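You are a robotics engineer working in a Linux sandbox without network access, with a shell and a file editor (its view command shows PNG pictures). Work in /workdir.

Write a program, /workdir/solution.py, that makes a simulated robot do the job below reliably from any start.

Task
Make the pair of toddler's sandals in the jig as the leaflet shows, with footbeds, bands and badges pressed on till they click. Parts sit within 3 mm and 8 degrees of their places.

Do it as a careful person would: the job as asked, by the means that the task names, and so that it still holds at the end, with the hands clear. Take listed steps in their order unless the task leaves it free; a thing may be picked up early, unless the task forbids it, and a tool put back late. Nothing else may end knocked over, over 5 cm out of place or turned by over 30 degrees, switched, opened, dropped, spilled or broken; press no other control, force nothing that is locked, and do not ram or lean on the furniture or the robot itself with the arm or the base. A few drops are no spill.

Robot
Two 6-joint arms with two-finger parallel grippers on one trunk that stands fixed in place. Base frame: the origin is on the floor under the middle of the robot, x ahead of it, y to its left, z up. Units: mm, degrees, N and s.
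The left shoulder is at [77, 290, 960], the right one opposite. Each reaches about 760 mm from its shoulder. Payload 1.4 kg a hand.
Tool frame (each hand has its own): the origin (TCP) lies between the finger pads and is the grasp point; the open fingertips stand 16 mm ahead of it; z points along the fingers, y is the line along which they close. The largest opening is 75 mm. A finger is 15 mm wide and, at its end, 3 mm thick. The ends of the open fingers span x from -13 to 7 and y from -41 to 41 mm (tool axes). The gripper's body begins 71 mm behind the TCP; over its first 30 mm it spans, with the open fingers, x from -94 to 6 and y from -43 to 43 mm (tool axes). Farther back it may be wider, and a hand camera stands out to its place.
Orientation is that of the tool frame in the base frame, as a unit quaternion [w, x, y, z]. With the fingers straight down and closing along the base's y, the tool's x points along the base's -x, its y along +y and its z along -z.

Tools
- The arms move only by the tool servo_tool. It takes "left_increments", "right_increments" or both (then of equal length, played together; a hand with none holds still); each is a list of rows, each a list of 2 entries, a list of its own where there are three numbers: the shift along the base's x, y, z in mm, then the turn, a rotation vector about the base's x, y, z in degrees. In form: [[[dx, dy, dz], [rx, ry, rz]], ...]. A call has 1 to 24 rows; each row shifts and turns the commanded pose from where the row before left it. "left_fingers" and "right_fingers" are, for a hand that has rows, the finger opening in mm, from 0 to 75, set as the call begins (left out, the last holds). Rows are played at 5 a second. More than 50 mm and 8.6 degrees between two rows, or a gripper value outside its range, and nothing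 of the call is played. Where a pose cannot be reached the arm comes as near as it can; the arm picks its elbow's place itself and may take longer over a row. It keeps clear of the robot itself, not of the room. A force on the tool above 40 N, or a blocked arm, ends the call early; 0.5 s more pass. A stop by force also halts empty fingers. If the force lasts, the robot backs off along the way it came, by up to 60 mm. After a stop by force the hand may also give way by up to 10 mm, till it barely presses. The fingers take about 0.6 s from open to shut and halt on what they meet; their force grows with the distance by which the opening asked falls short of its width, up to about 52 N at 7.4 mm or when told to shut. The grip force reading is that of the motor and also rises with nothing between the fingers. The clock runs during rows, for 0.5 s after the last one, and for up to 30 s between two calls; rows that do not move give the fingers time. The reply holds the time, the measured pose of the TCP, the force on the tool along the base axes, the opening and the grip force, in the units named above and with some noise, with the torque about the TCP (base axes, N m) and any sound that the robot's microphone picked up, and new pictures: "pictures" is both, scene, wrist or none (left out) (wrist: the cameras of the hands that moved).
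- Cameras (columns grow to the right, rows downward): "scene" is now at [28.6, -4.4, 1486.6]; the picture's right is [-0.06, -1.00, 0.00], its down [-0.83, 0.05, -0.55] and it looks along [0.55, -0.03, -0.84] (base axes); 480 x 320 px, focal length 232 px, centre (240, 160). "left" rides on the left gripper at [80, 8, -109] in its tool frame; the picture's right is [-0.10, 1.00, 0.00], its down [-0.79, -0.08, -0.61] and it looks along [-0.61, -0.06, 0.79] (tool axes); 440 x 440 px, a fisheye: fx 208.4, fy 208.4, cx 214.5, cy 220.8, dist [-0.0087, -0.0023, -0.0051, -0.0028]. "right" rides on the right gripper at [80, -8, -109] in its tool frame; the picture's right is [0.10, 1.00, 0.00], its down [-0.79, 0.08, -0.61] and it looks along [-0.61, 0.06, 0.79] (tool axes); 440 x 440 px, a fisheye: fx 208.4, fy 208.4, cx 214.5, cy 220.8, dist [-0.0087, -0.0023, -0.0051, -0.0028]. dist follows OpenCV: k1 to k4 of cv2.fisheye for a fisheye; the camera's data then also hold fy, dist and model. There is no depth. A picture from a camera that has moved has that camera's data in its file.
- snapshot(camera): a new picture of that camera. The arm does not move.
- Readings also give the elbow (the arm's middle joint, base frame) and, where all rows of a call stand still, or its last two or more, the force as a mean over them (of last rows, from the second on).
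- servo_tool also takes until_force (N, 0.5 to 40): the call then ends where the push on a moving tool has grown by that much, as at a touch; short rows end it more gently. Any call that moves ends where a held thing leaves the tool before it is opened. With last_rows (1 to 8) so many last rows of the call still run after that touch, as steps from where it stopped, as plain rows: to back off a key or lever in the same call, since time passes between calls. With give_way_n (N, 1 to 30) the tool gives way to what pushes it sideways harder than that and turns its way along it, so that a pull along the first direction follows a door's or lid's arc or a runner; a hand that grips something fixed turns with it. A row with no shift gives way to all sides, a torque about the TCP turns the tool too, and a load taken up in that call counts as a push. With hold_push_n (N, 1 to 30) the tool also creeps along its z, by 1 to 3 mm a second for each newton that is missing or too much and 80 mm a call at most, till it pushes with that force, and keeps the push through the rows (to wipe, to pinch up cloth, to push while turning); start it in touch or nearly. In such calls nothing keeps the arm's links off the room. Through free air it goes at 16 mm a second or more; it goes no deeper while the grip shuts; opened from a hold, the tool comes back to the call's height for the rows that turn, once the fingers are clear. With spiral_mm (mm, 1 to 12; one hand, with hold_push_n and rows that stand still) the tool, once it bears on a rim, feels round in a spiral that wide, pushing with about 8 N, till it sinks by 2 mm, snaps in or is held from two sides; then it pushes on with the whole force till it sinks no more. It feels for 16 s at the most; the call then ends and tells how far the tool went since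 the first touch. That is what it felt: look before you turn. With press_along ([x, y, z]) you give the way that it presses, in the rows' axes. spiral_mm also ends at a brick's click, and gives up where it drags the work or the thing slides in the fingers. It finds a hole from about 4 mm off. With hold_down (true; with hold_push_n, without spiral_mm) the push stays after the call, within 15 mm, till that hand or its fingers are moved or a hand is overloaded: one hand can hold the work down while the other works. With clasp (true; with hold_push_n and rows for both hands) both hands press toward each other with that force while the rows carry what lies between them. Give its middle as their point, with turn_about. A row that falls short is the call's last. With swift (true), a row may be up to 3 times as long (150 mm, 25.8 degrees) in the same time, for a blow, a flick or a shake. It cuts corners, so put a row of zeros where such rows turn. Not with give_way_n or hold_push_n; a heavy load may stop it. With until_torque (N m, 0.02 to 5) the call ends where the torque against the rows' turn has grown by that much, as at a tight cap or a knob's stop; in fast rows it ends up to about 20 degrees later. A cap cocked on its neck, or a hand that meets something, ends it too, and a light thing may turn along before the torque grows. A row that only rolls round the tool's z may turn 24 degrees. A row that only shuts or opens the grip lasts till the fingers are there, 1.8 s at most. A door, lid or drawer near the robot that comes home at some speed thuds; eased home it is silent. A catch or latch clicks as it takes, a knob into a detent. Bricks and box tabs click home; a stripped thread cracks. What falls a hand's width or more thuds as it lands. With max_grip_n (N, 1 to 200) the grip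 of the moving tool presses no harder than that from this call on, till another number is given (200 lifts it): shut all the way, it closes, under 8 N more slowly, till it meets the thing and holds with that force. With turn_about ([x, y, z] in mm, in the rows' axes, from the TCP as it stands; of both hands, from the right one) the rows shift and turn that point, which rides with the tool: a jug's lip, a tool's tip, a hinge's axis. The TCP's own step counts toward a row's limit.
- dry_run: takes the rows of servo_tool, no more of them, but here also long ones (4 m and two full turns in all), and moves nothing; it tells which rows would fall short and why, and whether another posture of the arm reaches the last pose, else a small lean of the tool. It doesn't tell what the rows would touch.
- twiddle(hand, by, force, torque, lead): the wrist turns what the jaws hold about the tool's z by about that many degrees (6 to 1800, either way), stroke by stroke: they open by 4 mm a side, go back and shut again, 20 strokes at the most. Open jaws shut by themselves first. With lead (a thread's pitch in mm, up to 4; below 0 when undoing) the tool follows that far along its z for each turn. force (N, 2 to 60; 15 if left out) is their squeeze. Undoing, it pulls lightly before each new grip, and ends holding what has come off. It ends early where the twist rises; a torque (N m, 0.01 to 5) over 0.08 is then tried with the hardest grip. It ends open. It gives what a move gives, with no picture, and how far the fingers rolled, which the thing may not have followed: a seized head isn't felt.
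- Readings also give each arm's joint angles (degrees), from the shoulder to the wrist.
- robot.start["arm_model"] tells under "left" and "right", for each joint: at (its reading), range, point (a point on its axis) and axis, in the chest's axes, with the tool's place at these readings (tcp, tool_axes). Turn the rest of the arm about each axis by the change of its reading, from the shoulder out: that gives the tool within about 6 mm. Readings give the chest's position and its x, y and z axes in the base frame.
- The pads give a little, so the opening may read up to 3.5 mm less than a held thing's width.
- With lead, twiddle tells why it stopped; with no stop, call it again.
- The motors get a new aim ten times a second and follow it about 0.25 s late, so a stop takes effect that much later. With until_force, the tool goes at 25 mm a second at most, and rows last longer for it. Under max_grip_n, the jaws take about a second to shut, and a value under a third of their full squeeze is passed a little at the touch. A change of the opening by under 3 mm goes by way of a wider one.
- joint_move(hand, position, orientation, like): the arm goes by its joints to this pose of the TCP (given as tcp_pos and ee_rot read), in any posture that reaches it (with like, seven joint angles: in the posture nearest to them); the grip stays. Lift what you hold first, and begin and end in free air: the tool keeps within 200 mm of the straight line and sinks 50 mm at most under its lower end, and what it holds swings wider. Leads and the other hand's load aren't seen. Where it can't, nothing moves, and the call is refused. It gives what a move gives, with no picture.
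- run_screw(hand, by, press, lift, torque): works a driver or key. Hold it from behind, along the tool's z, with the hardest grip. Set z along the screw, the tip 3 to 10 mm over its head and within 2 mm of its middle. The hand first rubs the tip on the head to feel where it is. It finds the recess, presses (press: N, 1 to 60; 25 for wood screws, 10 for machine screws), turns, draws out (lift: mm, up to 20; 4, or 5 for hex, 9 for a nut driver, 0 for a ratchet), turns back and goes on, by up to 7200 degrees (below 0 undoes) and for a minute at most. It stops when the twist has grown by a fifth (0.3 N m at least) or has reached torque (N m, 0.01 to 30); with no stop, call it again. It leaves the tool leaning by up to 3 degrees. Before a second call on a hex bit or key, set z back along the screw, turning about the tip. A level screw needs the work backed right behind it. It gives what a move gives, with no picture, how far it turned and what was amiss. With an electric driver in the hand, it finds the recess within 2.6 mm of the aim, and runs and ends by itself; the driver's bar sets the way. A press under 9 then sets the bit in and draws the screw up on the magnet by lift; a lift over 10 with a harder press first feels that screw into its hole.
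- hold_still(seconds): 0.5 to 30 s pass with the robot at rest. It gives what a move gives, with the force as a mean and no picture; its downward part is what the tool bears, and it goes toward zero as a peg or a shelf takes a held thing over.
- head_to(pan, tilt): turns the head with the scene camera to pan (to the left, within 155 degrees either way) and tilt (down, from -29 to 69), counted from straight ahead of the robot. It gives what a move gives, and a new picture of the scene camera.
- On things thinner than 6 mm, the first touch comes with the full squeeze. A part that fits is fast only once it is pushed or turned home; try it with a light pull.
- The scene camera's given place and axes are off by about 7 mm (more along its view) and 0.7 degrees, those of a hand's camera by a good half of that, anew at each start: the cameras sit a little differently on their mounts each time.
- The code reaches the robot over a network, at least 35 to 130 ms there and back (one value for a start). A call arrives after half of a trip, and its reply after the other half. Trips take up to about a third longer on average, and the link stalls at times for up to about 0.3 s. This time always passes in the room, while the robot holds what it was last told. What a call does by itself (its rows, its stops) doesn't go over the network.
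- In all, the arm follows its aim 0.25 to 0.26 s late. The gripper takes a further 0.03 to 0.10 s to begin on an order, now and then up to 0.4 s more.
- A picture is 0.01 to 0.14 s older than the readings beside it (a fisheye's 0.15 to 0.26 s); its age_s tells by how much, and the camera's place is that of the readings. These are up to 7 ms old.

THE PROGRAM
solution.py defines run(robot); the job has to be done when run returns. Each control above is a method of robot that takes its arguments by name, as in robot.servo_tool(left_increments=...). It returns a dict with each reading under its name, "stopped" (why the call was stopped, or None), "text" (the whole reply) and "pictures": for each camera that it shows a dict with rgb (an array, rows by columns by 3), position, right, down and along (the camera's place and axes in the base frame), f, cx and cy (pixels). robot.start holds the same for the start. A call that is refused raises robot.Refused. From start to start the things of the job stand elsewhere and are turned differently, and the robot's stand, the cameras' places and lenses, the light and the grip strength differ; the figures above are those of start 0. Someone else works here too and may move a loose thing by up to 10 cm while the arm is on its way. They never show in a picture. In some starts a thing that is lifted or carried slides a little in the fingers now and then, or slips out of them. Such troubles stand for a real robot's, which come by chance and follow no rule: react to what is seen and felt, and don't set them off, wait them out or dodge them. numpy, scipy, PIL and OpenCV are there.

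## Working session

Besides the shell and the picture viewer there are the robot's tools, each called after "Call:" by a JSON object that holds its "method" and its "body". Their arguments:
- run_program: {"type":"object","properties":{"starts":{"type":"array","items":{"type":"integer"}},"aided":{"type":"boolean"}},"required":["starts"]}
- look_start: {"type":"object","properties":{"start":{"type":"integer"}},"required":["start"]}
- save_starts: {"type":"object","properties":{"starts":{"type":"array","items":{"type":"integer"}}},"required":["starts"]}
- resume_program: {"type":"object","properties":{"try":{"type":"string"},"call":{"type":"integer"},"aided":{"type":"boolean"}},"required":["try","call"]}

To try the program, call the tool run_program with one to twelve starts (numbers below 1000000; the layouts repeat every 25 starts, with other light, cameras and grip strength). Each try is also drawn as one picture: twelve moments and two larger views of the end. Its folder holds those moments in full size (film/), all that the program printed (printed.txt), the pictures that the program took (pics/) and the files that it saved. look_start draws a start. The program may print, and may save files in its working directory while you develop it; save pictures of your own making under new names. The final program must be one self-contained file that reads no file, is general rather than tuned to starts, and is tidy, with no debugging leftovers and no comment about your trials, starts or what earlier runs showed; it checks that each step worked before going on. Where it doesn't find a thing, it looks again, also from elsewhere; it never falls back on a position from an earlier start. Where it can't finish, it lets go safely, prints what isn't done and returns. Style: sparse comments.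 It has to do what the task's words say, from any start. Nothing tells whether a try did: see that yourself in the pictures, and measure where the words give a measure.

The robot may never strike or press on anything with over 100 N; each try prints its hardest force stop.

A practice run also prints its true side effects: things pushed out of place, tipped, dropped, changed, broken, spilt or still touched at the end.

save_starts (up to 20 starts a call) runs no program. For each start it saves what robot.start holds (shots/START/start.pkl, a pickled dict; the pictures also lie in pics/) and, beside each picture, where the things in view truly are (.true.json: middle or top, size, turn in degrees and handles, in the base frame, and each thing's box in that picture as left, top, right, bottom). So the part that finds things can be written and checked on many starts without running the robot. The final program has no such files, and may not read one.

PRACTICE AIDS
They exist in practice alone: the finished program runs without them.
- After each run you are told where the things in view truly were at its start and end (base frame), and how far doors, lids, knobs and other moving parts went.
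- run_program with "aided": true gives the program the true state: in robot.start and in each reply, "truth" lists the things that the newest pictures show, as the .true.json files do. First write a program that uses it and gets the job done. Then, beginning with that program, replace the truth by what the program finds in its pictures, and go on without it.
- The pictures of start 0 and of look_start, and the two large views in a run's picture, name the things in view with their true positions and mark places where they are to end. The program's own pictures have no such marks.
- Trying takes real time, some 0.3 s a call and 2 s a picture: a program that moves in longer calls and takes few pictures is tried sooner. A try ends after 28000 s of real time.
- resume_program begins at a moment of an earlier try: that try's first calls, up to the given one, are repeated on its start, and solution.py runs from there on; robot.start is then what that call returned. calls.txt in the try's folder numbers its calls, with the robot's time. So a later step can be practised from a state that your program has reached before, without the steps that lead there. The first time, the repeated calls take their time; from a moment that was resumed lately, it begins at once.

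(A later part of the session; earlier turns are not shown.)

Call:
{"method": "run_program", "body": {"starts": [251,276,301,326,261,271,277,279,284,288,292,299], "aided": true}}

```text
start 251: the program ran to its end; ended at 372 s after 193 calls; force stops 0; side effects: none; picture: runs/036_start251/film.png
truly, at the start (base frame, mm): left sandal sole middle [513.0, 429.0, 752.0], turned 102.0 degrees; heel cushion middle [443.0, 563.0, 748.0], turned 20.0 degrees; squeaker middle [637.0, 397.0, 748.0], turned -105.0 degrees; light module middle [679.0, 683.0, 748.0], turned 120.0 degrees; right sandal sole middle [504.0, 45.0, 752.0], turned -90.0 degrees; heel cushion middle [389.0, -223.0, 748.0], turned 87.0 degrees; squeaker middle [588.0, 118.0, 748.0], turned -4.0 degrees; light module middle [361.0, 35.0, 748.0], turned -86.0 degrees; left sandal footbed middle [600.0, 555.0, 747.0], turned -86.0 degrees; orange low sandal band middle [315.0, 561.0, 763.0], turned 150.0 degrees; teal high sandal band middle [293.0, 390.0, 769.0], turned -54.0 degrees; yellow star badge middle [315.0, 219.0, 759.0], turned -90.0 degrees; right sandal footbed middle [408.0, -87.0, 747.0], turned -102.0 degrees; teal low sandal band middle [325.0, 116.0, 763.0], turned -51.0 degrees; orange high sandal band middle [650.0, -54.0, 769.0], turned -56.0 degrees; purple flower badge middle [315.0, 280.0, 759.0], turned -90.0 degrees
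truly, at the end (base frame, mm): left sandal sole middle [492.0, 312.0, 764.0], turned -90.0 degrees; heel cushion middle [443.0, 563.0, 748.0], turned 20.0 degrees; squeaker middle [637.0, 397.0, 748.0], turned -105.0 degrees; light module middle [530.0, 312.0, 771.0], turned 90.0 degrees; right sandal sole middle [491.0, 188.0, 764.0], turned -90.0 degrees; heel cushion middle [389.0, -223.0, 748.0], turned 87.0 degrees; squeaker middle [588.0, 118.0, 748.0], turned -4.0 degrees; light module middle [361.0, 35.0, 748.0], turned -86.0 degrees; left sandal footbed middle [600.0, 555.0, 747.0], turned -86.0 degrees; orange low sandal band middle [315.0, 561.0, 763.0], turned 150.0 degrees; teal high sandal band middle [293.0, 390.0, 769.0], turned -54.0 degrees; right sandal footbed middle [408.0, -87.0, 747.0], turned -102.0 degrees; teal low sandal band middle [325.0, 116.0, 763.0], turned -51.0 degrees; orange high sandal band middle [650.0, -54.0, 769.0], turned -56.0 degrees; spare sealer arm middle [300.0, -662.0, 776.0], turned -90.0 degrees; timer module middle [327.0, -400.0, 757.0], turned -90.0 degrees

start 276: the program ran to its end; ended at 635 s after 327 calls; force stops 1, the hardest at 40 N; side effects: none; picture: runs/036_start276/film.png
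truly, at the start (base frame, mm): left sandal sole middle [513.0, 429.0, 752.0], turned 102.0 degrees; heel cushion middle [443.0, 563.0, 748.0], turned 20.0 degrees; light module middle [679.0, 683.0, 748.0], turned 120.0 degrees; right sandal sole middle [504.0, 45.0, 752.0], turned -90.0 degrees; heel cushion middle [389.0, -223.0, 748.0], turned 87.0 degrees; squeaker middle [588.0, 118.0, 748.0], turned -4.0 degrees; light module middle [361.0, 35.0, 748.0], turned -86.0 degrees; left sandal footbed middle [600.0, 555.0, 747.0], turned -86.0 degrees; orange low sandal band middle [315.0, 561.0, 763.0], turned 150.0 degrees; teal high sandal band middle [293.0, 390.0, 769.0], turned -54.0 degrees; yellow star badge middle [315.0, 219.0, 759.0], turned -90.0 degrees; right sandal footbed middle [408.0, -87.0, 747.0], turned -102.0 degrees; teal low sandal band middle [325.0, 116.0, 763.0], turned -51.0 degrees; purple flower badge middle [315.0, 280.0, 759.0], turned -90.0 degrees; sealer handle middle [330.0, -300.0, 751.0], turned -90.0 degrees; clamp strip middle [490.0, -277.0, 753.0], turned 0.0 degrees
truly, at the end (base frame, mm): left sandal sole middle [491.0, 312.0, 764.0], turned -91.0 degrees; heel cushion middle [443.0, 563.0, 748.0], turned 20.0 degrees; squeaker middle [637.0, 397.0, 748.0], turned -105.0 degrees; light module middle [528.0, 311.0, 771.0], turned 90.0 degrees; right sandal sole middle [492.0, 188.0, 764.0], turned -90.0 degrees; heel cushion middle [389.0, -223.0, 748.0], turned 87.0 degrees; squeaker middle [588.0, 118.0, 748.0], turned -4.0 degrees; light module middle [361.0, 35.0, 748.0], turned -86.0 degrees; left sandal footbed middle [600.0, 555.0, 747.0], turned -86.0 degrees; orange low sandal band middle [315.0, 561.0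, 763.0], turned 150.0 degrees; teal high sandal band middle [293.0, 390.0, 769.0], turned -54.0 degrees; right sandal footbed middle [408.0, -87.0, 747.0], turned -102.0 degrees; teal low sandal band middle [325.0, 116.0, 763.0], turned -51.0 degrees; orange high sandal band middle [650.0, -54.0, 769.0], turned -56.0 degrees; purple flower badge middle [315.0, 280.0, 759.0], turned -90.0 degrees; spare sealer arm middle [300.0, -662.0, 776.0], turned -90.0 degrees

start 301: the program ran to its end; ended at 371 s after 192 calls; force stops 0; side effects: none; picture: runs/036_start301/film.png
truly, at the start (base frame, mm): left sandal sole middle [513.0, 429.0, 752.0], turned 102.0 degrees; heel cushion middle [443.0, 563.0, 748.0], turned 20.0 degrees; squeaker middle [637.0, 397.0, 748.0], turned -105.0 degrees; light module middle [679.0, 683.0, 748.0], turned 120.0 degrees; right sandal sole middle [504.0, 45.0, 752.0], turned -90.0 degrees; heel cushion middle [389.0, -223.0, 748.0], turned 87.0 degrees; squeaker middle [588.0, 118.0, 748.0], turned -4.0 degrees; light module middle [361.0, 35.0, 748.0], turned -86.0 degrees; left sandal footbed middle [600.0, 555.0, 747.0], turned -86.0 degrees; orange low sandal band middle [315.0, 561.0, 763.0], turned 150.0 degrees; teal high sandal band middle [293.0, 390.0, 769.0], turned -54.0 degrees; yellow star badge middle [315.0, 219.0, 759.0], turned -90.0 degrees; right sandal footbed middle [408.0, -87.0, 747.0], turned -102.0 degrees; teal low sandal band middle [325.0, 116.0, 763.0], turned -51.0 degrees; orange high sandal band middle [650.0, -54.0, 769.0], turned -56.0 degrees; purple flower badge middle [315.0, 280.0, 759.0], turned -90.0 degrees
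truly, at the end (base frame, mm): left sandal sole middle [491.0, 312.0, 764.0], turned -89.0 degrees; heel cushion middle [443.0, 563.0, 748.0], turned 20.0 degrees; light module middle [602.0, 634.0, 748.0], turned 121.0 degrees; right sandal sole middle [492.0, 188.0, 764.0], turned -90.0 degrees; heel cushion middle [389.0, -223.0, 748.0], turned 87.0 degrees; squeaker middle [588.0, 118.0, 748.0], turned -4.0 degrees; light module middle [361.0, 35.0, 748.0], turned -86.0 degrees; left sandal footbed middle [600.0, 555.0, 747.0], turned -86.0 degrees; orange low sandal band middle [315.0, 561.0, 763.0], turned 150.0 degrees; teal high sandal band middle [293.0, 390.0, 769.0], turned -54.0 degrees; yellow star badge middle [315.0, 219.0, 759.0], turned -90.0 degrees; right sandal footbed middle [408.0, -87.0, 747.0], turned -102.0 degrees; teal low sandal band middle [325.0, 116.0, 763.0], turned -51.0 degrees; orange high sandal band middle [650.0, -54.0, 769.0], turned -56.0 degrees; purple flower badge middle [315.0, 280.0, 759.0], turned -90.0 degrees; sealer handle middle [330.0, -300.0, 751.0], turned -90.0 degrees

start 326: the program ran to its end; ended at 363 s after 187 calls; force stops 0; side effects: none; picture: runs/036_start326/film.png
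truly, at the start (base frame, mm): left sandal sole middle [513.0, 429.0, 752.0], turned 102.0 degrees; heel cushion middle [443.0, 563.0, 748.0], turned 20.0 degrees; squeaker middle [637.0, 397.0, 748.0], turned -105.0 degrees; light module middle [679.0, 683.0, 748.0], turned 120.0 degrees; right sandal sole middle [504.0, 45.0, 752.0], turned -90.0 degrees; heel cushion middle [389.0, -223.0, 748.0], turned 87.0 degrees; squeaker middle [588.0, 118.0, 748.0], turned -4.0 degrees; light module middle [361.0, 35.0, 748.0], turned -86.0 degrees; left sandal footbed middle [600.0, 555.0, 747.0], turned -86.0 degrees; orange low sandal band middle [315.0, 561.0, 763.0], turned 150.0 degrees; teal high sandal band middle [293.0, 390.0, 769.0], turned -54.0 degrees; yellow star badge middle [315.0, 219.0, 759.0], turned -90.0 degrees; right sandal footbed middle [408.0, -87.0, 747.0], turned -102.0 degrees; teal low sandal band middle [325.0, 116.0, 763.0], turned -51.0 degrees; orange high sandal band middle [650.0, -54.0, 769.0], turned -56.0 degrees; purple flower badge middle [315.0, 280.0, 759.0], turned -90.0 degrees
truly, at the end (base frame, mm): left sandal sole middle [492.0, 312.0, 764.0], turned -90.0 degrees; light module middle [679.0, 683.0, 748.0], turned 120.0 degrees; right sandal sole middle [492.0, 188.0, 764.0], turned -90.0 degrees; heel cushion middle [389.0, -223.0, 748.0], turned 87.0 degrees; light module middle [361.0, 35.0, 748.0], turned -86.0 degrees; left sandal footbed middle [600.0, 555.0, 747.0], turned -86.0 degrees; orange low sandal band middle [315.0, 561.0, 763.0], turned 150.0 degrees; teal high sandal band middle [293.0, 390.0, 769.0], turned -54.0 degrees; right sandal footbed middle [408.0, -87.0, 747.0], turned -102.0 degrees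; teal low sandal band middle [325.0, 116.0, 763.0], turned -51.0 degrees; orange high sandal band middle [650.0, -54.0, 769.0], turned -56.0 degrees; spare sealer arm middle [300.0, -662.0, 776.0], turned -90.0 degrees; timer module middle [327.0, -400.0, 757.0], turned -90.0 degrees; insulating bar middle [390.0, -660.0, 765.0], turned -90.0 degrees; sealer handle middle [330.0, -300.0, 751.0], turned -90.0 degrees; glass cloth cover middle [490.0, -395.0, 749.0], turned 0.0 degrees

start 261: the program ran to its end; ended at 851 s after 482 calls; force stops 0; side effects: none; picture: runs/036_start261/film.png
truly, at the start (base frame, mm): left sandal sole middle [577.0, 197.0, 752.0], turned 88.0 degrees; heel cushion middle [348.0, 77.0, 748.0], turned 175.0 degrees; squeaker middle [489.0, 403.0, 748.0], turned -141.0 degrees; light module middle [560.0, 447.0, 748.0], turned -83.0 degrees; right sandal sole middle [432.0, -189.0, 752.0], turned 103.0 degrees; heel cushion middle [417.0, -465.0, 748.0], turned -42.0 degrees; squeaker middle [553.0, -392.0, 748.0], turned -96.0 degrees; light module middle [731.0, -330.0, 748.0], turned 90.0 degrees; left sandal footbed middle [516.0, 315.0, 747.0], turned -88.0 degrees; orange low sandal band middle [349.0, 383.0, 763.0], turned -159.0 degrees; teal high sandal band middle [419.0, 201.0, 769.0], turned -67.0 degrees; yellow star badge middle [365.0, -31.0, 759.0], turned -90.0 degrees; right sandal footbed middle [533.0, -304.0, 747.0], turned -91.0 degrees; teal low sandal band middle [326.0, -329.0, 763.0], turned 81.0 degrees; orange high sandal band middle [717.0, -391.0, 769.0], turned -156.0 degrees; purple flower badge middle [365.0, 30.0, 759.0], turned -90.0 degrees
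truly, at the end (base frame, mm): left sandal sole middle [542.0, 61.0, 764.0], turned -90.0 degrees; right sandal sole middle [542.0, -63.0, 764.0], turned -90.0 degrees; left sandal footbed middle [542.0, 61.0, 777.0], turned -90.0 degrees; orange low sandal band middle [576.0, 62.0, 796.0], turned 90.0 degrees; teal high sandal band middle [532.0, 61.0, 802.0], turned -90.0 degrees; yellow star badge middle [532.0, 60.0, 832.0], turned -91.0 degrees; right sandal footbed middle [542.0, -63.0, 777.0], turned -89.0 degrees; teal low sandal band middle [577.0, -62.0, 796.0], turned 90.0 degrees; orange high sandal band middle [533.0, -63.0, 802.0], turned -89.0 degrees; purple flower badge middle [533.0, -63.0, 832.0], turned -91.0 degrees; sealer handle middle [380.0, -550.0, 751.0], turned -90.0 degrees; timer module middle [377.0, -650.0, 757.0], turned -90.0 degrees; clamp strip middle [540.0, -527.0, 753.0], turned 0.0 degrees; clamp strip middle [540.0, -575.0, 753.0], turned 0.0 degrees; glass cloth cover middle [540.0, -645.0, 749.0], turned 0.0 degrees

start 271: the program ran to its end; ended at 936 s after 545 calls; force stops 0; side effects: none; picture: runs/036_start271/film.png
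truly, at the start (base frame, mm): left sandal sole middle [521.0, 233.0, 752.0], turned -92.0 degrees; heel cushion middle [585.0, 383.0, 748.0], turned -151.0 degrees; squeaker middle [590.0, 430.0, 748.0], turned 5.0 degrees; light module middle [358.0, 312.0, 748.0], turned 113.0 degrees; right sandal sole middle [514.0, -124.0, 752.0], turned 67.0 degrees; heel cushion middle [554.0, -436.0, 748.0], turned 78.0 degrees; squeaker middle [298.0, -87.0, 748.0], turned -119.0 degrees; light module middle [309.0, -241.0, 748.0], turned 54.0 degrees; left sandal footbed middle [474.0, 394.0, 747.0], turned -163.0 degrees; orange low sandal band middle [332.0, 143.0, 763.0], turned 66.0 degrees; teal high sandal band middle [313.0, 478.0, 769.0], turned 160.0 degrees; yellow star badge middle [315.0, 19.0, 759.0], turned -90.0 degrees; right sandal footbed middle [507.0, -280.0, 747.0], turned -88.0 degrees; teal low sandal band middle [346.0, -318.0, 763.0], turned 27.0 degrees; purple flower badge middle [315.0, 80.0, 759.0], turned -90.0 degrees
truly, at the end (base frame, mm): left sandal sole middle [492.0, 112.0, 764.0], turned -90.0 degrees; right sandal sole middle [492.0, -12.0, 764.0], turned -90.0 degrees; left sandal footbed middle [492.0, 112.0, 777.0], turned -90.0 degrees; orange low sandal band middle [526.0, 112.0, 796.0], turned 90.0 degrees; teal high sandal band middle [482.0, 112.0, 802.0], turned 90.0 degrees; yellow star badge middle [482.0, 111.0, 832.0], turned -89.0 degrees; right sandal footbed middle [492.0, -12.0, 777.0], turned -90.0 degrees; teal low sandal band middle [526.0, -12.0, 796.0], turned 90.0 degrees; orange high sandal band middle [482.0, -12.0, 802.0], turned 90.0 degrees; purple flower badge middle [482.0, -12.0, 832.0], turned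 -90.0 degrees; sealer handle middle [330.0, -500.0, 751.0], turned -90.0 degrees; timer module middle [327.0, -600.0, 757.0], turned -90.0 degrees; clamp strip middle [490.0, -525.0, 753.0], turned 0.0 degrees; clamp strip middle [490.0, -477.0, 753.0], turned 0.0 degrees; glass cloth cover middle [490.0, -595.0, 749.0], turned 0.0 degrees; spare sealer arm middle [300.0, -862.0, 776.0], turned -90.0 degrees

start 277: the program ran to its end; ended at 1377 s after 644 calls; force stops 0; side effects: none; picture: runs/036_start277/film.png
truly, at the start (base frame, mm): left sandal sole middle [468.0, 232.0, 752.0], turned -85.0 degrees; heel cushion middle [548.0, 502.0, 748.0], turned -72.0 degrees; squeaker middle [260.0, 288.0, 748.0], turned -100.0 degrees; light module middle [433.0, 500.0, 748.0], turned -66.0 degrees; right sandal sole middle [502.0, -167.0, 752.0], turned 64.0 degrees; heel cushion middle [248.0, -322.0, 748.0], turned 178.0 degrees; squeaker middle [265.0, -123.0, 748.0], turned 127.0 degrees; light module middle [288.0, -74.0, 748.0], turned -94.0 degrees; left sandal footbed middle [443.0, 390.0, 747.0], turned -106.0 degrees; orange low sandal band middle [315.0, 497.0, 763.0], turned -176.0 degrees; teal high sandal band middle [244.0, 342.0, 769.0], turned -11.0 degrees; yellow star badge middle [265.0, 19.0, 759.0], turned -90.0 degrees; right sandal footbed middle [527.0, -328.0, 747.0], turned 113.0 degrees; teal low sandal band middle [282.0, 205.0, 763.0], turned 15.0 degrees; orange high sandal band middle [267.0, -387.0, 769.0], turned -153.0 degrees; purple flower badge middle [265.0, 80.0, 759.0], turned -90.0 degrees
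truly, at the end (base frame, mm): left sandal sole middle [441.0, 112.0, 764.0], turned -90.0 degrees; right sandal sole middle [441.0, -12.0, 764.0], turned -90.0 degrees; left sandal footbed middle [441.0, 112.0, 777.0], turned -89.0 degrees; orange low sandal band middle [476.0, 113.0, 796.0], turned 90.0 degrees; teal high sandal band middle [432.0, 112.0, 802.0], turned -89.0 degrees; yellow star badge middle [318.0, 34.0, 748.0], turned -64.0 degrees; right sandal footbed middle [441.0, -12.0, 777.0], turned -90.0 degrees; teal low sandal band middle [475.0, -12.0, 796.0], turned 90.0 degrees; orange high sandal band middle [431.0, -12.0, 802.0], turned -90.0 degrees; purple flower badge middle [265.0, 80.0, 759.0], turned -90.0 degrees; sealer handle middle [280.0, -500.0, 751.0], turned -90.0 degrees; timer module middle [277.0, -600.0, 757.0], turned -90.0 degrees; clamp strip middle [440.0, -525.0, 753.0], turned 0.0 degrees; clamp strip middle [440.0, -477.0, 753.0], turned 0.0 degrees; glass cloth cover middle [440.0, -595.0, 749.0], turned 0.0 degrees; spare sealer arm middle [250.0, -862.0, 776.0], turned -90.0 degrees

start 279: the program ran to its end; ended at 2576 s after 1401 calls; force stops 0; side effects: none; picture: runs/036_start279/film.png
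truly, at the start (base frame, mm): left sandal sole middle [496.0, 248.0, 752.0], turned -89.0 degrees; heel cushion middle [488.0, 502.0, 748.0], turned 16.0 degrees; squeaker middle [438.0, 518.0, 748.0], turned -66.0 degrees; light module middle [604.0, 354.0, 748.0], turned 117.0 degrees; right sandal sole middle [421.0, -128.0, 752.0], turned -95.0 degrees; heel cushion middle [585.0, -405.0, 748.0], turned -98.0 degrees; squeaker middle [624.0, -341.0, 748.0], turned -93.0 degrees; light module middle [339.0, -208.0, 748.0], turned 179.0 degrees; left sandal footbed middle [484.0, 373.0, 747.0], turned -92.0 degrees; orange low sandal band middle [338.0, 287.0, 763.0], turned 158.0 degrees; teal high sandal band middle [305.0, 419.0, 769.0], turned -136.0 degrees; yellow star badge middle [315.0, 19.0, 759.0], turned -90.0 degrees; right sandal footbed middle [508.0, -241.0, 747.0], turned -93.0 degrees; teal low sandal band middle [329.0, -349.0, 763.0], turned 6.0 degrees; orange high sandal band middle [509.0, -409.0, 769.0], turned -47.0 degrees; purple flower badge middle [315.0, 80.0, 759.0], turned -90.0 degrees
truly, at the end (base frame, mm): left sandal sole middle [492.0, 112.0, 764.0], turned -90.0 degrees; right sandal sole middle [492.0, -13.0, 764.0], turned -89.0 degrees; left sandal footbed middle [492.0, 112.0, 777.0], turned -90.0 degrees; orange low sandal band middle [527.0, 112.0, 796.0], turned 90.0 degrees; teal high sandal band middle [483.0, 112.0, 802.0], turned 90.0 degrees; yellow star badge middle [485.0, 111.0, 838.0], turned 53.0 degrees; right sandal footbed middle [492.0, -13.0, 777.0], turned -90.0 degrees; teal low sandal band middle [527.0, -12.0, 796.0], turned 90.0 degrees; orange high sandal band middle [483.0, -13.0, 802.0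], turned -90.0 degrees; leaflet middle [753.0, 25.0, 873.0], turned -85.0 degrees; sealer handle middle [330.0, -500.0, 751.0], turned -90.0 degrees; timer module middle [327.0, -600.0, 757.0], turned -90.0 degrees; clamp strip middle [490.0, -525.0, 753.0], turned 0.0 degrees; clamp strip middle [490.0, -477.0, 753.0], turned 0.0 degrees; glass cloth cover middle [490.0, -595.0, 749.0], turned 0.0 degrees; spare sealer arm middle [300.0, -862.0, 776.0], turned -90.0 degrees

start 284: the program ran to its end; ended at 2350 s after 1401 calls; force stops 0; side effects: sandal right badge is still touched; picture: runs/036_start284/film.png
truly, at the start (base frame, mm): left sandal sole middle [415.0, 137.0, 752.0], turned -94.0 degrees; heel cushion middle [246.0, 144.0, 748.0], turned 59.0 degrees; squeaker middle [297.0, -3.0, 748.0], turned 83.0 degrees; light module middle [285.0, 200.0, 748.0], turned 70.0 degrees; right sandal sole middle [415.0, -311.0, 752.0], turned 96.0 degrees; heel cushion middle [518.0, -520.0, 748.0], turned 138.0 degrees; squeaker middle [299.0, -248.0, 748.0], turned -153.0 degrees; light module middle [264.0, -197.0, 748.0], turned 156.0 degrees; left sandal footbed middle [620.0, 258.0, 747.0], turned -178.0 degrees; orange low sandal band middle [338.0, 324.0, 763.0], turned 104.0 degrees; teal high sandal band middle [419.0, 326.0, 769.0], turned 57.0 degrees; yellow star badge middle [265.0, -131.0, 759.0], turned -90.0 degrees; right sandal footbed middle [548.0, -438.0, 747.0], turned -93.0 degrees; teal low sandal band middle [241.0, -308.0, 763.0], turned 91.0 degrees; orange high sandal band middle [275.0, -432.0, 769.0], turned 138.0 degrees; purple flower badge middle [265.0, -70.0, 759.0], turned -90.0 degrees
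truly, at the end (base frame, mm): left sandal sole middle [441.0, -38.0, 764.0], turned -90.0 degrees; right sandal sole middle [441.0, -162.0, 764.0], turned -90.0 degrees; left sandal footbed middle [441.0, -38.0, 777.0], turned -90.0 degrees; orange low sandal band middle [475.0, -38.0, 796.0], turned 90.0 degrees; teal high sandal band middle [431.0, -38.0, 802.0], turned -90.0 degrees; yellow star badge middle [431.0, -39.0, 832.0], turned -90.0 degrees; right sandal footbed middle [441.0, -162.0, 777.0], turned -90.0 degrees; teal low sandal band middle [475.0, -162.0, 796.0], turned 90.0 degrees; orange high sandal band middle [431.0, -162.0, 802.0], turned 90.0 degrees; purple flower badge middle [435.0, -168.0, 837.0], turned -162.0 degrees; leaflet middle [678.0, -66.0, 873.0], turned -87.0 degrees

start 288: the program ran to its end; ended at 2287 s after 1222 calls; force stops 0; side effects: none; picture: runs/036_start288/film.png
truly, at the start (base frame, mm): left sandal sole middle [571.0, 123.0, 752.0], turned 84.0 degrees; heel cushion middle [407.0, 327.0, 748.0], turned 106.0 degrees; squeaker middle [425.0, 405.0, 748.0], turned -37.0 degrees; light module middle [302.0, 322.0, 748.0], turned -80.0 degrees; right sandal sole middle [560.0, -213.0, 752.0], turned -85.0 degrees; heel cushion middle [418.0, -411.0, 748.0], turned -23.0 degrees; squeaker middle [478.0, -407.0, 748.0], turned 33.0 degrees; light module middle [366.0, -414.0, 748.0], turned 32.0 degrees; left sandal footbed middle [574.0, 266.0, 747.0], turned -73.0 degrees; orange low sandal band middle [523.0, 375.0, 763.0], turned 164.0 degrees; teal high sandal band middle [275.0, 390.0, 769.0], turned -96.0 degrees; yellow star badge middle [315.0, -81.0, 759.0], turned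 -90.0 degrees; right sandal footbed middle [539.0, -325.0, 747.0], turned -84.0 degrees; teal low sandal band middle [301.0, -223.0, 763.0], turned -4.0 degrees; orange high sandal band middle [381.0, -334.0, 769.0], turned 66.0 degrees; purple flower badge middle [315.0, -20.0, 759.0], turned -90.0 degrees
truly, at the end (base frame, mm): left sandal sole middle [492.0, 11.0, 764.0], turned -90.0 degrees; right sandal sole middle [491.0, -112.0, 764.0], turned -90.0 degrees; left sandal footbed middle [492.0, 11.0, 777.0], turned -90.0 degrees; orange low sandal band middle [527.0, 12.0, 796.0], turned 90.0 degrees; teal high sandal band middle [483.0, 11.0, 802.0], turned -89.0 degrees; yellow star badge middle [483.0, 10.0, 832.0], turned -90.0 degrees; right sandal footbed middle [491.0, -112.0, 777.0], turned -89.0 degrees; teal low sandal band middle [525.0, -111.0, 796.0], turned -89.0 degrees; orange high sandal band middle [481.0, -112.0, 803.0], turned 92.0 degrees; purple flower badge middle [497.0, -116.0, 792.0], turned 2.0 degrees; sealer handle middle [330.0, -600.0, 751.0], turned -90.0 degrees; timer module middle [327.0, -700.0, 757.0], turned -90.0 degrees; clamp strip middle [490.0, -577.0, 753.0], turned 0.0 degrees; clamp strip middle [490.0, -625.0, 753.0], turned 0.0 degrees; glass cloth cover middle [490.0, -695.0, 749.0], turned 0.0 degrees

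start 292: the program ran to its end; ended at 1256 s after 595 calls; force stops 0; side effects: none; picture: runs/036_start292/film.png
truly, at the start (base frame, mm): left sandal sole middle [459.0, 198.0, 752.0], turned 94.0 degrees; heel cushion middle [311.0, 355.0, 748.0], turned -1.0 degrees; squeaker middle [308.0, 450.0, 748.0], turned 80.0 degrees; light module middle [583.0, 452.0, 748.0], turned 88.0 degrees; right sandal sole middle [465.0, -201.0, 752.0], turned 83.0 degrees; heel cushion middle [469.0, -444.0, 748.0], turned 145.0 degrees; squeaker middle [307.0, -364.0, 748.0], turned 129.0 degrees; light module middle [602.0, -328.0, 748.0], turned 70.0 degrees; left sandal footbed middle [512.0, 324.0, 747.0], turned -105.0 degrees; orange low sandal band middle [288.0, 130.0, 763.0], turned -118.0 degrees; teal high sandal band middle [247.0, 263.0, 769.0], turned -84.0 degrees; yellow star badge middle [265.0, -31.0, 759.0], turned -90.0 degrees; right sandal footbed middle [450.0, -311.0, 747.0], turned -92.0 degrees; teal low sandal band middle [366.0, -457.0, 763.0], turned -96.0 degrees; orange high sandal band middle [657.0, -417.0, 769.0], turned 55.0 degrees; purple flower badge middle [265.0, 30.0, 759.0], turned -90.0 degrees
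truly, at the end (base frame, mm): left sandal sole middle [442.0, 61.0, 764.0], turned -90.0 degrees; right sandal sole middle [442.0, -62.0, 764.0], turned -90.0 degrees; left sandal footbed middle [442.0, 61.0, 777.0], turned -90.0 degrees; orange low sandal band middle [476.0, 61.0, 796.0], turned -90.0 degrees; teal high sandal band middle [432.0, 61.0, 802.0], turned -90.0 degrees; yellow star badge middle [431.0, 61.0, 832.0], turned -163.0 degrees; right sandal footbed middle [442.0, -62.0, 777.0], turned -90.0 degrees; teal low sandal band middle [477.0, -62.0, 796.0], turned -90.0 degrees; orange high sandal band middle [433.0, -62.0, 802.0], turned 90.0 degrees; purple flower badge middle [433.0, -62.0, 832.0], turned -90.0 degrees; sealer handle middle [280.0, -550.0, 751.0], turned -90.0 degrees; timer module middle [277.0, -650.0, 757.0], turned -90.0 degrees; clamp strip middle [440.0, -527.0, 753.0], turned 0.0 degrees; clamp strip middle [440.0, -575.0, 753.0], turned 0.0 degrees; glass cloth cover middle [440.0, -645.0, 749.0], turned 0.0 degrees

start 299: the program ran to its end; ended at 803 s after 436 calls; force stops 0; side effects: none; picture: runs/036_start299/film.png
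truly, at the start (base frame, mm): left sandal sole middle [555.0, 141.0, 752.0], turned -81.0 degrees; squeaker middle [486.0, 229.0, 748.0], turned -3.0 degrees; light module middle [449.0, 389.0, 748.0], turned -120.0 degrees; right sandal sole middle [621.0, -214.0, 752.0], turned 102.0 degrees; heel cushion middle [453.0, -452.0, 748.0], turned -1.0 degrees; squeaker middle [400.0, -330.0, 748.0], turned -119.0 degrees; light module middle [388.0, -475.0, 748.0], turned 144.0 degrees; left sandal footbed middle [606.0, 288.0, 747.0], turned -72.0 degrees; orange low sandal band middle [401.0, 197.0, 763.0], turned 111.0 degrees; teal high sandal band middle [574.0, 427.0, 769.0], turned -142.0 degrees; yellow star badge middle [415.0, -81.0, 759.0], turned -90.0 degrees; right sandal footbed middle [598.0, -417.0, 747.0], turned -164.0 degrees; teal low sandal band middle [407.0, -201.0, 763.0], turned -146.0 degrees; orange high sandal band middle [736.0, -431.0, 769.0], turned -44.0 degrees; purple flower badge middle [415.0, -20.0, 759.0], turned -90.0 degrees
truly, at the end (base frame, mm): left sandal sole middle [592.0, 11.0, 764.0], turned -90.0 degrees; right sandal sole middle [592.0, -112.0, 764.0], turned -90.0 degrees; left sandal footbed middle [592.0, 11.0, 777.0], turned -90.0 degrees; orange low sandal band middle [497.0, 218.0, 754.0], turned 112.0 degrees; teal high sandal band middle [574.0, 427.0, 769.0], turned -142.0 degrees; yellow star badge middle [415.0, -81.0, 759.0], turned -90.0 degrees; right sandal footbed middle [592.0, -112.0, 777.0], turned -90.0 degrees; teal low sandal band middle [407.0, -201.0, 763.0], turned -146.0 degrees; orange high sandal band middle [428.0, -277.0, 769.0], turned 46.0 degrees; purple flower badge middle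 [415.0, -20.0, 759.0], turned -90.0 degrees; clamp strip middle [590.0, -577.0, 753.0], turned 0.0 degrees; sealer handle middle [430.0, -600.0, 751.0], turned -90.0 degrees; clamp strip middle [590.0, -625.0, 753.0], turned 0.0 degrees; timer module middle [427.0, -700.0, 757.0], turned -90.0 degrees; glass cloth cover middle [590.0, -695.0, 749.0], turned 0.0 degrees
```

```bash
cd /workdir; for s in 251 276 301 326; do echo == $s; sed -n '/checkpoint .* left light module/,$p' runs/036_start$s/out.txt | grep -v -E "^(watch|refit|survey|touch|inspect|   near|   miss|hunt.*False)" | cut -c1-170 | uniq -c | head -42; done
```

```text
== 251
      1 == checkpoint 112 left light module
      1 confirm left light module 0.87 [690.85 682.54 747.71] tint (np.float64(1.0), np.float32(0.94711083))
      1 drag left light module left [-88.17 -51.28   0.  ] [613.06 637.29 739.71] 30.18 [-28.76  85.88  32.9    2.77  92.61 -86.  ]
      1 confirm left light module 0.58 [687.04 683.42 747.7 ] tint (np.float64(1.0), np.float32(0.8509983))
      1 resight left light module [(np.float64(0.89), np.float64(3.73), array([687.16, 683.  , 739.7 ]))]
      1 confirm left light module 0.21 [683.01 685.58 747.7 ] tint (np.float64(1.0), np.float32(0.8455585))
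      1 the left light module is not where it was
      1 hunt left light module 4 True 0.93 0.85 [690.93 682.59 747.7 ] 31.0 [688.49 680.92 750.8 ] [0.86 0.51 0.  ]
      1 confirm left light module 0.8 [681.62 677.13 747.97] tint (np.float64(1.0), np.float32(0.96461225))
      1 drag left light module left [-88.74 -50.3    0.  ] [603.32 632.75 739.97] 29.54 [-37.77  80.17  50.48 -14.73  84.58  88.63]
      1 confirm left light module 0.23 [684.87 678.78 747.96] tint (np.float64(1.0), np.float32(0.64715904))
      1 resight left light module [(np.float64(0.96), np.float64(3.86), array([690.62, 683.19, 739.7 ]))]
      1 confirm left light module 0.92 [689.93 680.36 747.72] tint (np.float64(1.0), np.float32(0.94791156))
      1 confirm left light module 0.92 [689.92 679.47 747.73] tint (np.float64(1.0), np.float32(0.9378498))
      1    # 135 stopped in row 3 (left hand): force
      1    # 136 stopped in row 6 (left hand): force
      1    # 137 stopped in row 5 (left hand): force
      1 dragged [ 3.5  1.6 -2.4] 750.75
      1 hunt left light module 4 True 0.91 0.83 [675.9  674.18 747.7 ] 26.0 [670.25 671.74 750.8 ] [0.81 0.58 0.  ]
      1 confirm left light module 0.85 [674.73 674.76 748.  ] tint (np.float64(1.0), np.float32(0.93943435))
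      1 drag left light module left [-88.61 -50.52   0.  ] [596.55 630.17 740.  ] 29.72 [-37.95  78.    55.09 -17.24  84.53  88.62]
      1 confirm left light module 0.94 [676.7  674.41 747.97] tint (np.float64(1.0), np.float32(0.9273612))
      1 confirm left light module 0.97 [675.71 673.53 747.99] tint (np.float64(1.0), np.float32(0.9234364))
      1    # 156 stopped in row 2 (left hand): force
      1 dragged [ 2.3  1.9 -0.5] 755.2
      1 hunt left light module 4 True 0.76 0.76 [590.85 635.33 747.7 ] 6.5 [589.45 635.31 750.8 ] [0.97 0.24 0.  ]
      1 plan left light module left 34 29.6 5 False
      1 confirm left light module 0.96 [594.3  635.23 748.01] tint (np.float64(1.0), np.float32(0.8664522))
      1    # 171 stopped in row 5 (left hand): force
      1    # 172 stopped in row 17 (left hand): force
      1    # 173 stopped in row 4 (left hand): force
      1 confirm left light module 0.81 [592.73 635.34 747.93] tint (np.float64(1.0), np.float32(0.79274917))
      1 grip 28.7 29.6 [ 0.67 -0.09 -1.23 -0.03  0.28  0.06]
      1    # 186 stopped in row 9 (left hand): force
      1    # 187 stopped in row 6 (left hand): force
      1 == checkpoint 190 end
      1 ended 06:20:36 cpu 70.64209024
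== 276
      1 == checkpoint 118 left light module
      1 confirm left light module 0.88 [674.97 690.42 747.7 ] tint (np.float64(1.0), np.float32(0.9665097))
      1 drag left light module left [-89.15 -49.56   0.  ] [596.3 646.7 739.7] 29.06 [-37.86  83.23  43.92 -11.21  83.84  88.28]
      1 confirm left light module 0.98 [676.76 691.18 747.7 ] tint (np.float64(1.0), np.float32(0.9190036))
      1 confirm left light module 0.85 [676.62 690.29 747.71] tint (np.float64(1.0), np.float32(0.91636765))
      1    # 126 stopped in row 7 (left hand): force
      1    # 127 stopped in row 3 (left hand): force
      1 dragged [ 2.8  2.2 -2.1] 752.47
      1 hunt left light module 4 True 0.78 0.7 [676.01 690.05 747.7 ] 27.5 [661.23 681.78 758.1 ] [0.15 0.99 0.  ]
      1 confirm left light module 0.85 [673.56 688.58 747.99] tint (np.float64(1.0), np.float32(0.9664113))
      1 drag left light module left [-88.74 -50.29   0.  ] [595.25 644.21 739.99] 29.53 [-28.86  82.83  39.34  -0.47  91.79 -86.51]
      1 confirm left light module 0.97 [676.05 690.46 747.97] tint (np.float64(1.0), np.float32(0.85083896))
      1 confirm left light module 0.89 [676.   691.23 747.99] tint (np.float64(1.0), np.float32(0.86100847))
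      1    # 149 stopped in row 2 (left hand): force
      1    # 150 stopped in row 7 (left hand): force
      1 dragged [ 3.2  2.2 -2.4] 752.17
      1 hunt left light module 4 True 0.9 0.85 [674.71 689.44 747.7 ] 33.5 [671.59 687.76 750.8 ] [0.91 0.42 0.  ]
      1 confirm left light module 0.84 [665.31 683.8  747.98] tint (np.float64(1.0), np.float32(0.96247137))
      1 drag left light module left [-89.1  -49.65   0.  ] [586.69 640.   739.98] 29.12 [-28.92  78.93  47.54  -4.64  91.43 -86.78]
      1 confirm left light module 0.27 [663.98 684.21 747.97] tint (np.float64(1.0), np.float32(0.46568954))
      1 resight left light module [(np.float64(0.97), np.float64(3.94), array([675.66, 690.  , 739.7 ]))]
      1 confirm left light module 0.94 [673.58 691.   747.72] tint (np.float64(1.0), np.float32(0.85855955))
      1 confirm left light module 0.44 [674.35 691.7  747.75] tint (np.float64(0.8731343283582089), np.float32(0.90943694))
      1 resight left light module [(np.float64(0.97), np.float64(2.25), array([676.25, 690.96, 739.7 ]))]
      1 confirm left light module 0.96 [678.03 691.81 747.73] tint (np.float64(0.8208955223880597), np.float32(0.874171))
      1    # 170 stopped in row 5 (left hand): force
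      1    # 171 stopped in row 4 (left hand): force
      1    # 172 stopped in row 3 (left hand): force
      1 dragged [ 2.9  1.6 -1.9] 754.42
      1 hunt left light module 4 True 0.88 0.85 [675.47 690.17 747.7 ] 32.5 [671.96 687.59 750.8 ] [0.94 0.34 0.  ]
      1 confirm left light module 0.88 [672.42 687.6  747.99] tint (np.float64(1.0), np.float32(0.9649588))
      1 drag left light module left [-89.44 -49.03   0.  ] [593.5  644.34 739.99] 28.73 [-29.01  81.89  41.22  -1.35  91.05 -87.08]
      1 confirm left light module 0.92 [675.63 690.67 747.95] tint (np.float64(1.0), np.float32(0.848979))
      1 confirm left light module 0.81 [675.47 691.05 747.95] tint (np.float64(0.9328358208955224), np.float32(0.8560419))
      1    # 192 stopped in row 2 (left hand): force
      1    # 193 stopped in row 7 (left hand): force
      1 dragged [ 2.3  1.1 -2. ] 745.29
      1 hunt left light module 4 True 0.7 0.62 [675.47 689.52 747.7 ] 29.0 [662.11 680.92 758.1 ] [-0.01  1.    0.  ]
      1 confirm left light module 0.87 [674.62 689.05 748.  ] tint (np.float64(1.0), np.float32(0.9325828))
      1 drag left light module left [-90.17 -47.68   0.  ] [595.06 646.98 740.  ] 27.87 [-29.21  82.93  39.03  -0.13  90.18 -87.73]
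      1 confirm left light module 0.9 [676.21 691.95 747.96] tint (np.float64(1.0), np.float32(0.8405001))
      1 confirm left light module 0.55 [676.61 692.55 748.  ] tint (np.float64(1.0), np.float32(0.864927))
== 301
      1 == checkpoint 122 left light module
      1 confirm left light module 0.85 [693.85 685.27 747.69] tint (np.float64(1.0), np.float32(0.96032065))
      1 drag left light module left [-91.44 -45.2    0.  ] [613.18 645.37 739.69] 26.33 [-38.1   85.41  39.3   -8.45  82.44  87.18]
      1 confirm left light module 0.94 [693.36 685.03 747.7 ] tint (np.float64(1.0), np.float32(0.9413172))
      1 confirm left light module 0.85 [692.88 684.1  747.72] tint (np.float64(1.0), np.float32(0.92050767))
      1    # 129 stopped in row 2 (left hand): force
      1    # 130 stopped in row 2 (left hand): force
      1 dragged [ 3.   2.3 -2.2] 761.9
      1 hunt left light module 4 True 0.56 0.57 [690.12 684.14 747.7 ] 79.0 [679.95 677.82 758.1 ] [-0.91  0.41  0.  ]
      1 confirm left light module 0.47 [690.53 684.49 747.84] tint (np.float64(1.0), np.float32(0.762987))
      1 the left light module is not where it was
      1 hunt left light module 4 True 0.82 0.72 [694.42 686.34 747.7 ] 32.5 [680.11 676.44 758.1 ] [0.07 1.   0.  ]
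      1 confirm left light module 0.91 [692.79 685.17 748.  ] tint (np.float64(1.0), np.float32(0.9466307))
      1 drag left light module left [-88.5  -50.71   0.  ] [614.69 640.43 740.  ] 29.79 [-28.63  86.04  32.51   3.26  93.26 -85.61]
      1 confirm left light module 0.92 [696.19 688.37 747.97] tint (np.float64(1.0), np.float32(0.8475688))
      1 the left light module needs another grasp
      1 confirm left light module 0.94 [696.66 687.69 747.95] tint (np.float64(1.0), np.float32(0.962284))
      1 drag left light module left [-89.63 -48.69   0.  ] [617.57 644.74 739.95] 28.49 [-37.63  86.08  37.69  -7.62  84.67  88.57]
      1 confirm left light module 0.95 [695.13 687.27 747.97] tint (np.float64(1.0), np.float32(0.9304703))
      1 confirm left light module 0.97 [695.07 687.05 747.98] tint (np.float64(1.0), np.float32(0.9333678))
      1    # 164 stopped in row 7 (left hand): force
      1 dragged [ 2.8  1.8 -0.9] 756.66
      1 hunt left light module 4 True 0.35 0.54 [605.03 638.96 747.7 ] 93.0 [603.04 635.14 758.1 ] [0.75 0.66 0.  ]
      1 Traceback (most recent call last):
      1   File "/workdir/exp.py", line 28, in run
      1     body(W,r)
      1     ~~~~^^^^^
      1   File "solution.py", line 22, in run
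      1     if not p.done:dump(W,r,p.name);W.fit(p)
      1                                    ~~~~~^^^
      1   File "/workdir/core.py", line 2027, in fit
      1     self.persist(lambda: self.advance(piece) or piece.done)
      1     ~~~~~~~~~~~~^^^^^^^^^^^^^^^^^^^^^^^^^^^^^^^^^^^^^^^^^^^
      1   File "/workdir/core.py", line 2018, in persist
      1     if step(*details):
      1        ~~~~^^^^^^^^^^
      1   File "/workdir/core.py", line 2027, in <lambda>
      1     self.persist(lambda: self.advance(piece) or piece.done)
      1                          ~~~~~~~~~~~~^^^^^^^
      1   File "/workdir/core.py", line 1994, in advance
      1     self.find(piece)
      1     ~~~~~~~~~^^^^^^^
== 326
      1 == checkpoint 106 left light module
      1 confirm left light module 0.9 [691.27 698.1  747.69] tint (np.float64(1.0), np.float32(0.9567542))
      1 drag left light module left [-91.44 -45.19   0.  ] [610.59 658.22 739.69] 26.32 [-29.58  84.32  36.51   1.03  88.66 -88.72]
      1 confirm left light module 0.94 [696.09 701.84 747.66] tint (np.float64(1.0), np.float32(0.834612))
      1 the left light module needs another grasp
      1 confirm left light module 0.79 [696.08 701.8  747.67] tint (np.float64(1.0), np.float32(0.9040045))
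      1 drag left light module left [-90.47 -47.1    0.  ] [616.25 660.23 739.67] 27.53 [-38.05  88.62  32.93  -5.12  82.36  87.64]
      1 confirm left light module 0.96 [694.42 701.62 747.67] tint (np.float64(1.0), np.float32(0.9034001))
      1 confirm left light module 0.96 [694.55 701.25 747.68] tint (np.float64(1.0), np.float32(0.9269652))
      1    # 120 stopped in row 3 (left hand): force
      1    # 121 stopped in row 5 (left hand): force
      1    # 122 stopped in row 4 (left hand): force
      1 dragged [ 2.   2.  -2.1] 752.69
      1 hunt left light module 4 True 0.36 0.57 [682.71 697.31 747.7 ] 85.5 [679.54 692.45 758.1 ] [0.2  0.98 0.  ]
      1 confirm left light module 0.3 [679.47 692.51 758.04] tint (np.float64(1.0), np.float32(0.50877106))
      1 the left light module is not where it was
      1 hunt left light module 4 True 0.79 0.77 [697.63 701.56 747.7 ] 29.5 [693.38 699.79 750.8 ] [0.86 0.52 0.  ]
      1 confirm left light module 0.94 [697.46 700.97 747.2 ] tint (np.float64(1.0), np.float32(0.95857537))
      1 the left light module is out of reach
      1 confirm left light module 0.94 [696.81 701.16 747.65] tint (np.float64(1.0), np.float32(0.95950603))
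      1 the left light module is out of reach
      1 confirm left light module 0.87 [696.73 701.28 747.43] tint (np.float64(1.0), np.float32(0.9483419))
      1 the left light module is out of reach
      1 confirm left light module 0.92 [696.51 701.09 747.43] tint (np.float64(1.0), np.float32(0.9803987))
      1 the left light module is out of reach
      1 confirm left light module 0.9 [696.51 701.15 747.32] tint (np.float64(1.0), np.float32(0.9624794))
      1 the left light module is out of reach
      1 confirm left light module 0.74 [696.15 700.63 747.47] tint (np.float64(1.0), np.float32(0.9446304))
      1 the left light module is out of reach
      1 confirm left light module 0.84 [695.42 700.6  747.48] tint (np.float64(1.0), np.float32(0.9688183))
      1 the left light module is out of reach
      1 confirm left light module 0.85 [695.37 700.5  747.41] tint (np.float64(1.0), np.float32(0.9359699))
      1 the left light module is out of reach
      1 confirm left light module 0.91 [695.36 700.49 747.41] tint (np.float64(1.0), np.float32(0.9249871))
      1 the left light module is out of reach
      1 confirm left light module 0.89 [695.35 700.36 747.58] tint (np.float64(1.0), np.float32(0.92725104))
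      1 the left light module is out of reach
      1 confirm left light module 0.79 [695.35 700.4  747.66] tint (np.float64(1.0), np.float32(0.93716043))
      1 the left light module is out of reach
      1 confirm left light module 0.91 [695.33 700.52 747.87] tint (np.float64(1.0), np.float32(0.94544095))
      1 the left light module is out of reach
      1 confirm left light module 0.86 [695.35 700.52 747.81] tint (np.float64(1.0), np.float32(0.9405486))
```

```bash
cd /workdir && tail -22 runs/036_start301/out.txt | cut -c1-200; sed -n '/checkpoint .* left light module/,$p' runs/036_start276/out.txt | grep -E "^(drag|the |   #.*(reach|40|body))" | cut -c1-150; cat calls.py; cat tr.py
```

```text
    if not p.done:dump(W,r,p.name);W.fit(p)
                                   ~~~~~^^^
  File "/workdir/core.py", line 2027, in fit
    self.persist(lambda: self.advance(piece) or piece.done)
    ~~~~~~~~~~~~^^^^^^^^^^^^^^^^^^^^^^^^^^^^^^^^^^^^^^^^^^^
  File "/workdir/core.py", line 2018, in persist
    if step(*details):
       ~~~~^^^^^^^^^^
  File "/workdir/core.py", line 2027, in <lambda>
    self.persist(lambda: self.advance(piece) or piece.done)
                         ~~~~~~~~~~~~^^^^^^^
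  File "/workdir/core.py", line 1994, in advance
    self.find(piece)
    ~~~~~~~~~^^^^^^^
  File "/workdir/core.py", line 1434, in find
    self.survey()
    ~~~~~~~~~~~^^
  File "/workdir/core.py", line 1341, in survey
    say('survey', wanted[n].name, scores[k, n], poses[k, n][:3, 3], heading(poses[k, n]), np.sort(scores[k])[-2])
                                                                                          ~~~~~~~~~~~~~~~~~~^^^^
IndexError: index -2 is out of bounds for axis 0 with size 1
ended 06:20:37 cpu 74.224268388
drag left light module left [-89.15 -49.56   0.  ] [596.3 646.7 739.7] 29.06 [-37.86  83.23  43.92 -11.21  83.84  88.28]
dragged [ 2.8  2.2 -2.1] 752.47
drag left light module left [-88.74 -50.29   0.  ] [595.25 644.21 739.99] 29.53 [-28.86  82.83  39.34  -0.47  91.79 -86.51]
dragged [ 3.2  2.2 -2.4] 752.17
drag left light module left [-89.1  -49.65   0.  ] [586.69 640.   739.98] 29.12 [-28.92  78.93  47.54  -4.64  91.43 -86.78]
dragged [ 2.9  1.6 -1.9] 754.42
drag left light module left [-89.44 -49.03   0.  ] [593.5  644.34 739.99] 28.73 [-29.01  81.89  41.22  -1.35  91.05 -87.08]
dragged [ 2.3  1.1 -2. ] 745.29
drag left light module left [-90.17 -47.68   0.  ] [595.06 646.98 740.  ] 27.87 [-29.21  82.93  39.03  -0.13  90.18 -87.73]
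dragged [ 3.2  1.8 -1.4] 755.41
drag left light module left [-88.54 -50.65   0.  ] [596.66 644.92 739.99] 29.77 [-28.84  83.95  36.89   1.04  91.96 -86.31]
dragged [ 2.1  2.1 -1.3] 756.54
drag left light module left [-90.51 -47.03   0.  ] [596.32 647.58 740.  ] 27.45 [-29.22  83.71  37.35   0.9   89.82 -87.97]
   # 250 stopped in row 2 (left hand): the force on the tool passed its limit at 40 N (the readings are from after the stop)
the left arm met something
drag left light module left [-89.45 -49.01   0.  ] [605.19 653.09 739.6 ] 28.73 [-37.8   89.46  30.6   -3.77  83.55  88.17]
dragged [ 2.4  2.5 -2.4] 754.73
drag left light module left [-92.15 -43.73   0.  ] [593.51 650.05 739.7 ] 25.41 [-38.52  84.7   40.57  -8.71  80.17  85.91]
dragged [ 3.1  1.9 -1.7] 755.01
import sys,glob
sys.path.insert(0,'/workdir')
from dbg import *
np.set_printoptions(precision=1,suppress=True,linewidth=220)
L,base=read_log(sys.argv[1])
for i in range(int(sys.argv[2]),int(sys.argv[3])+1):
    n,k,o=L[i-base]
    if n!='servo_tool':print(i,n);continue
    a='left' if 'left_increments' in k else 'right';R=np.array([r[0]+r[1] for r in k[a+'_increments']])
    print(i,a[0],len(R),R.sum(0),{x:y for x,y in k.items() if 'incr' not in x and x!='press_along'},'->',o[a+'_tcp_pos'],'q',np.array(o[a+'_joint angles'])[[0,1,3,4,5,6]],'F',o[a+'_force'],'w',o[a+'_width'],o.get('heard') or '',(o['stopped'] or '')[:18])
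# tr.py run key [a b]: truth of things whose name has key, at each snapshot
import sys
from dbg import *
L,base=read_log(sys.argv[1]);a,b=[int(x) for x in sys.argv[3:5]] or (0,9999)
for i,(n,k,o) in enumerate(L):
    if a<=i+base<=b:
        t=[t for t in o.get('truth',[]) if all(w in t['name'] for w in sys.argv[2].split())]
        if t and n=='snapshot':print(i+base,*[f"{x['centre']} y{x['yaw']} t{x['tilt']} |" for x in t])
```

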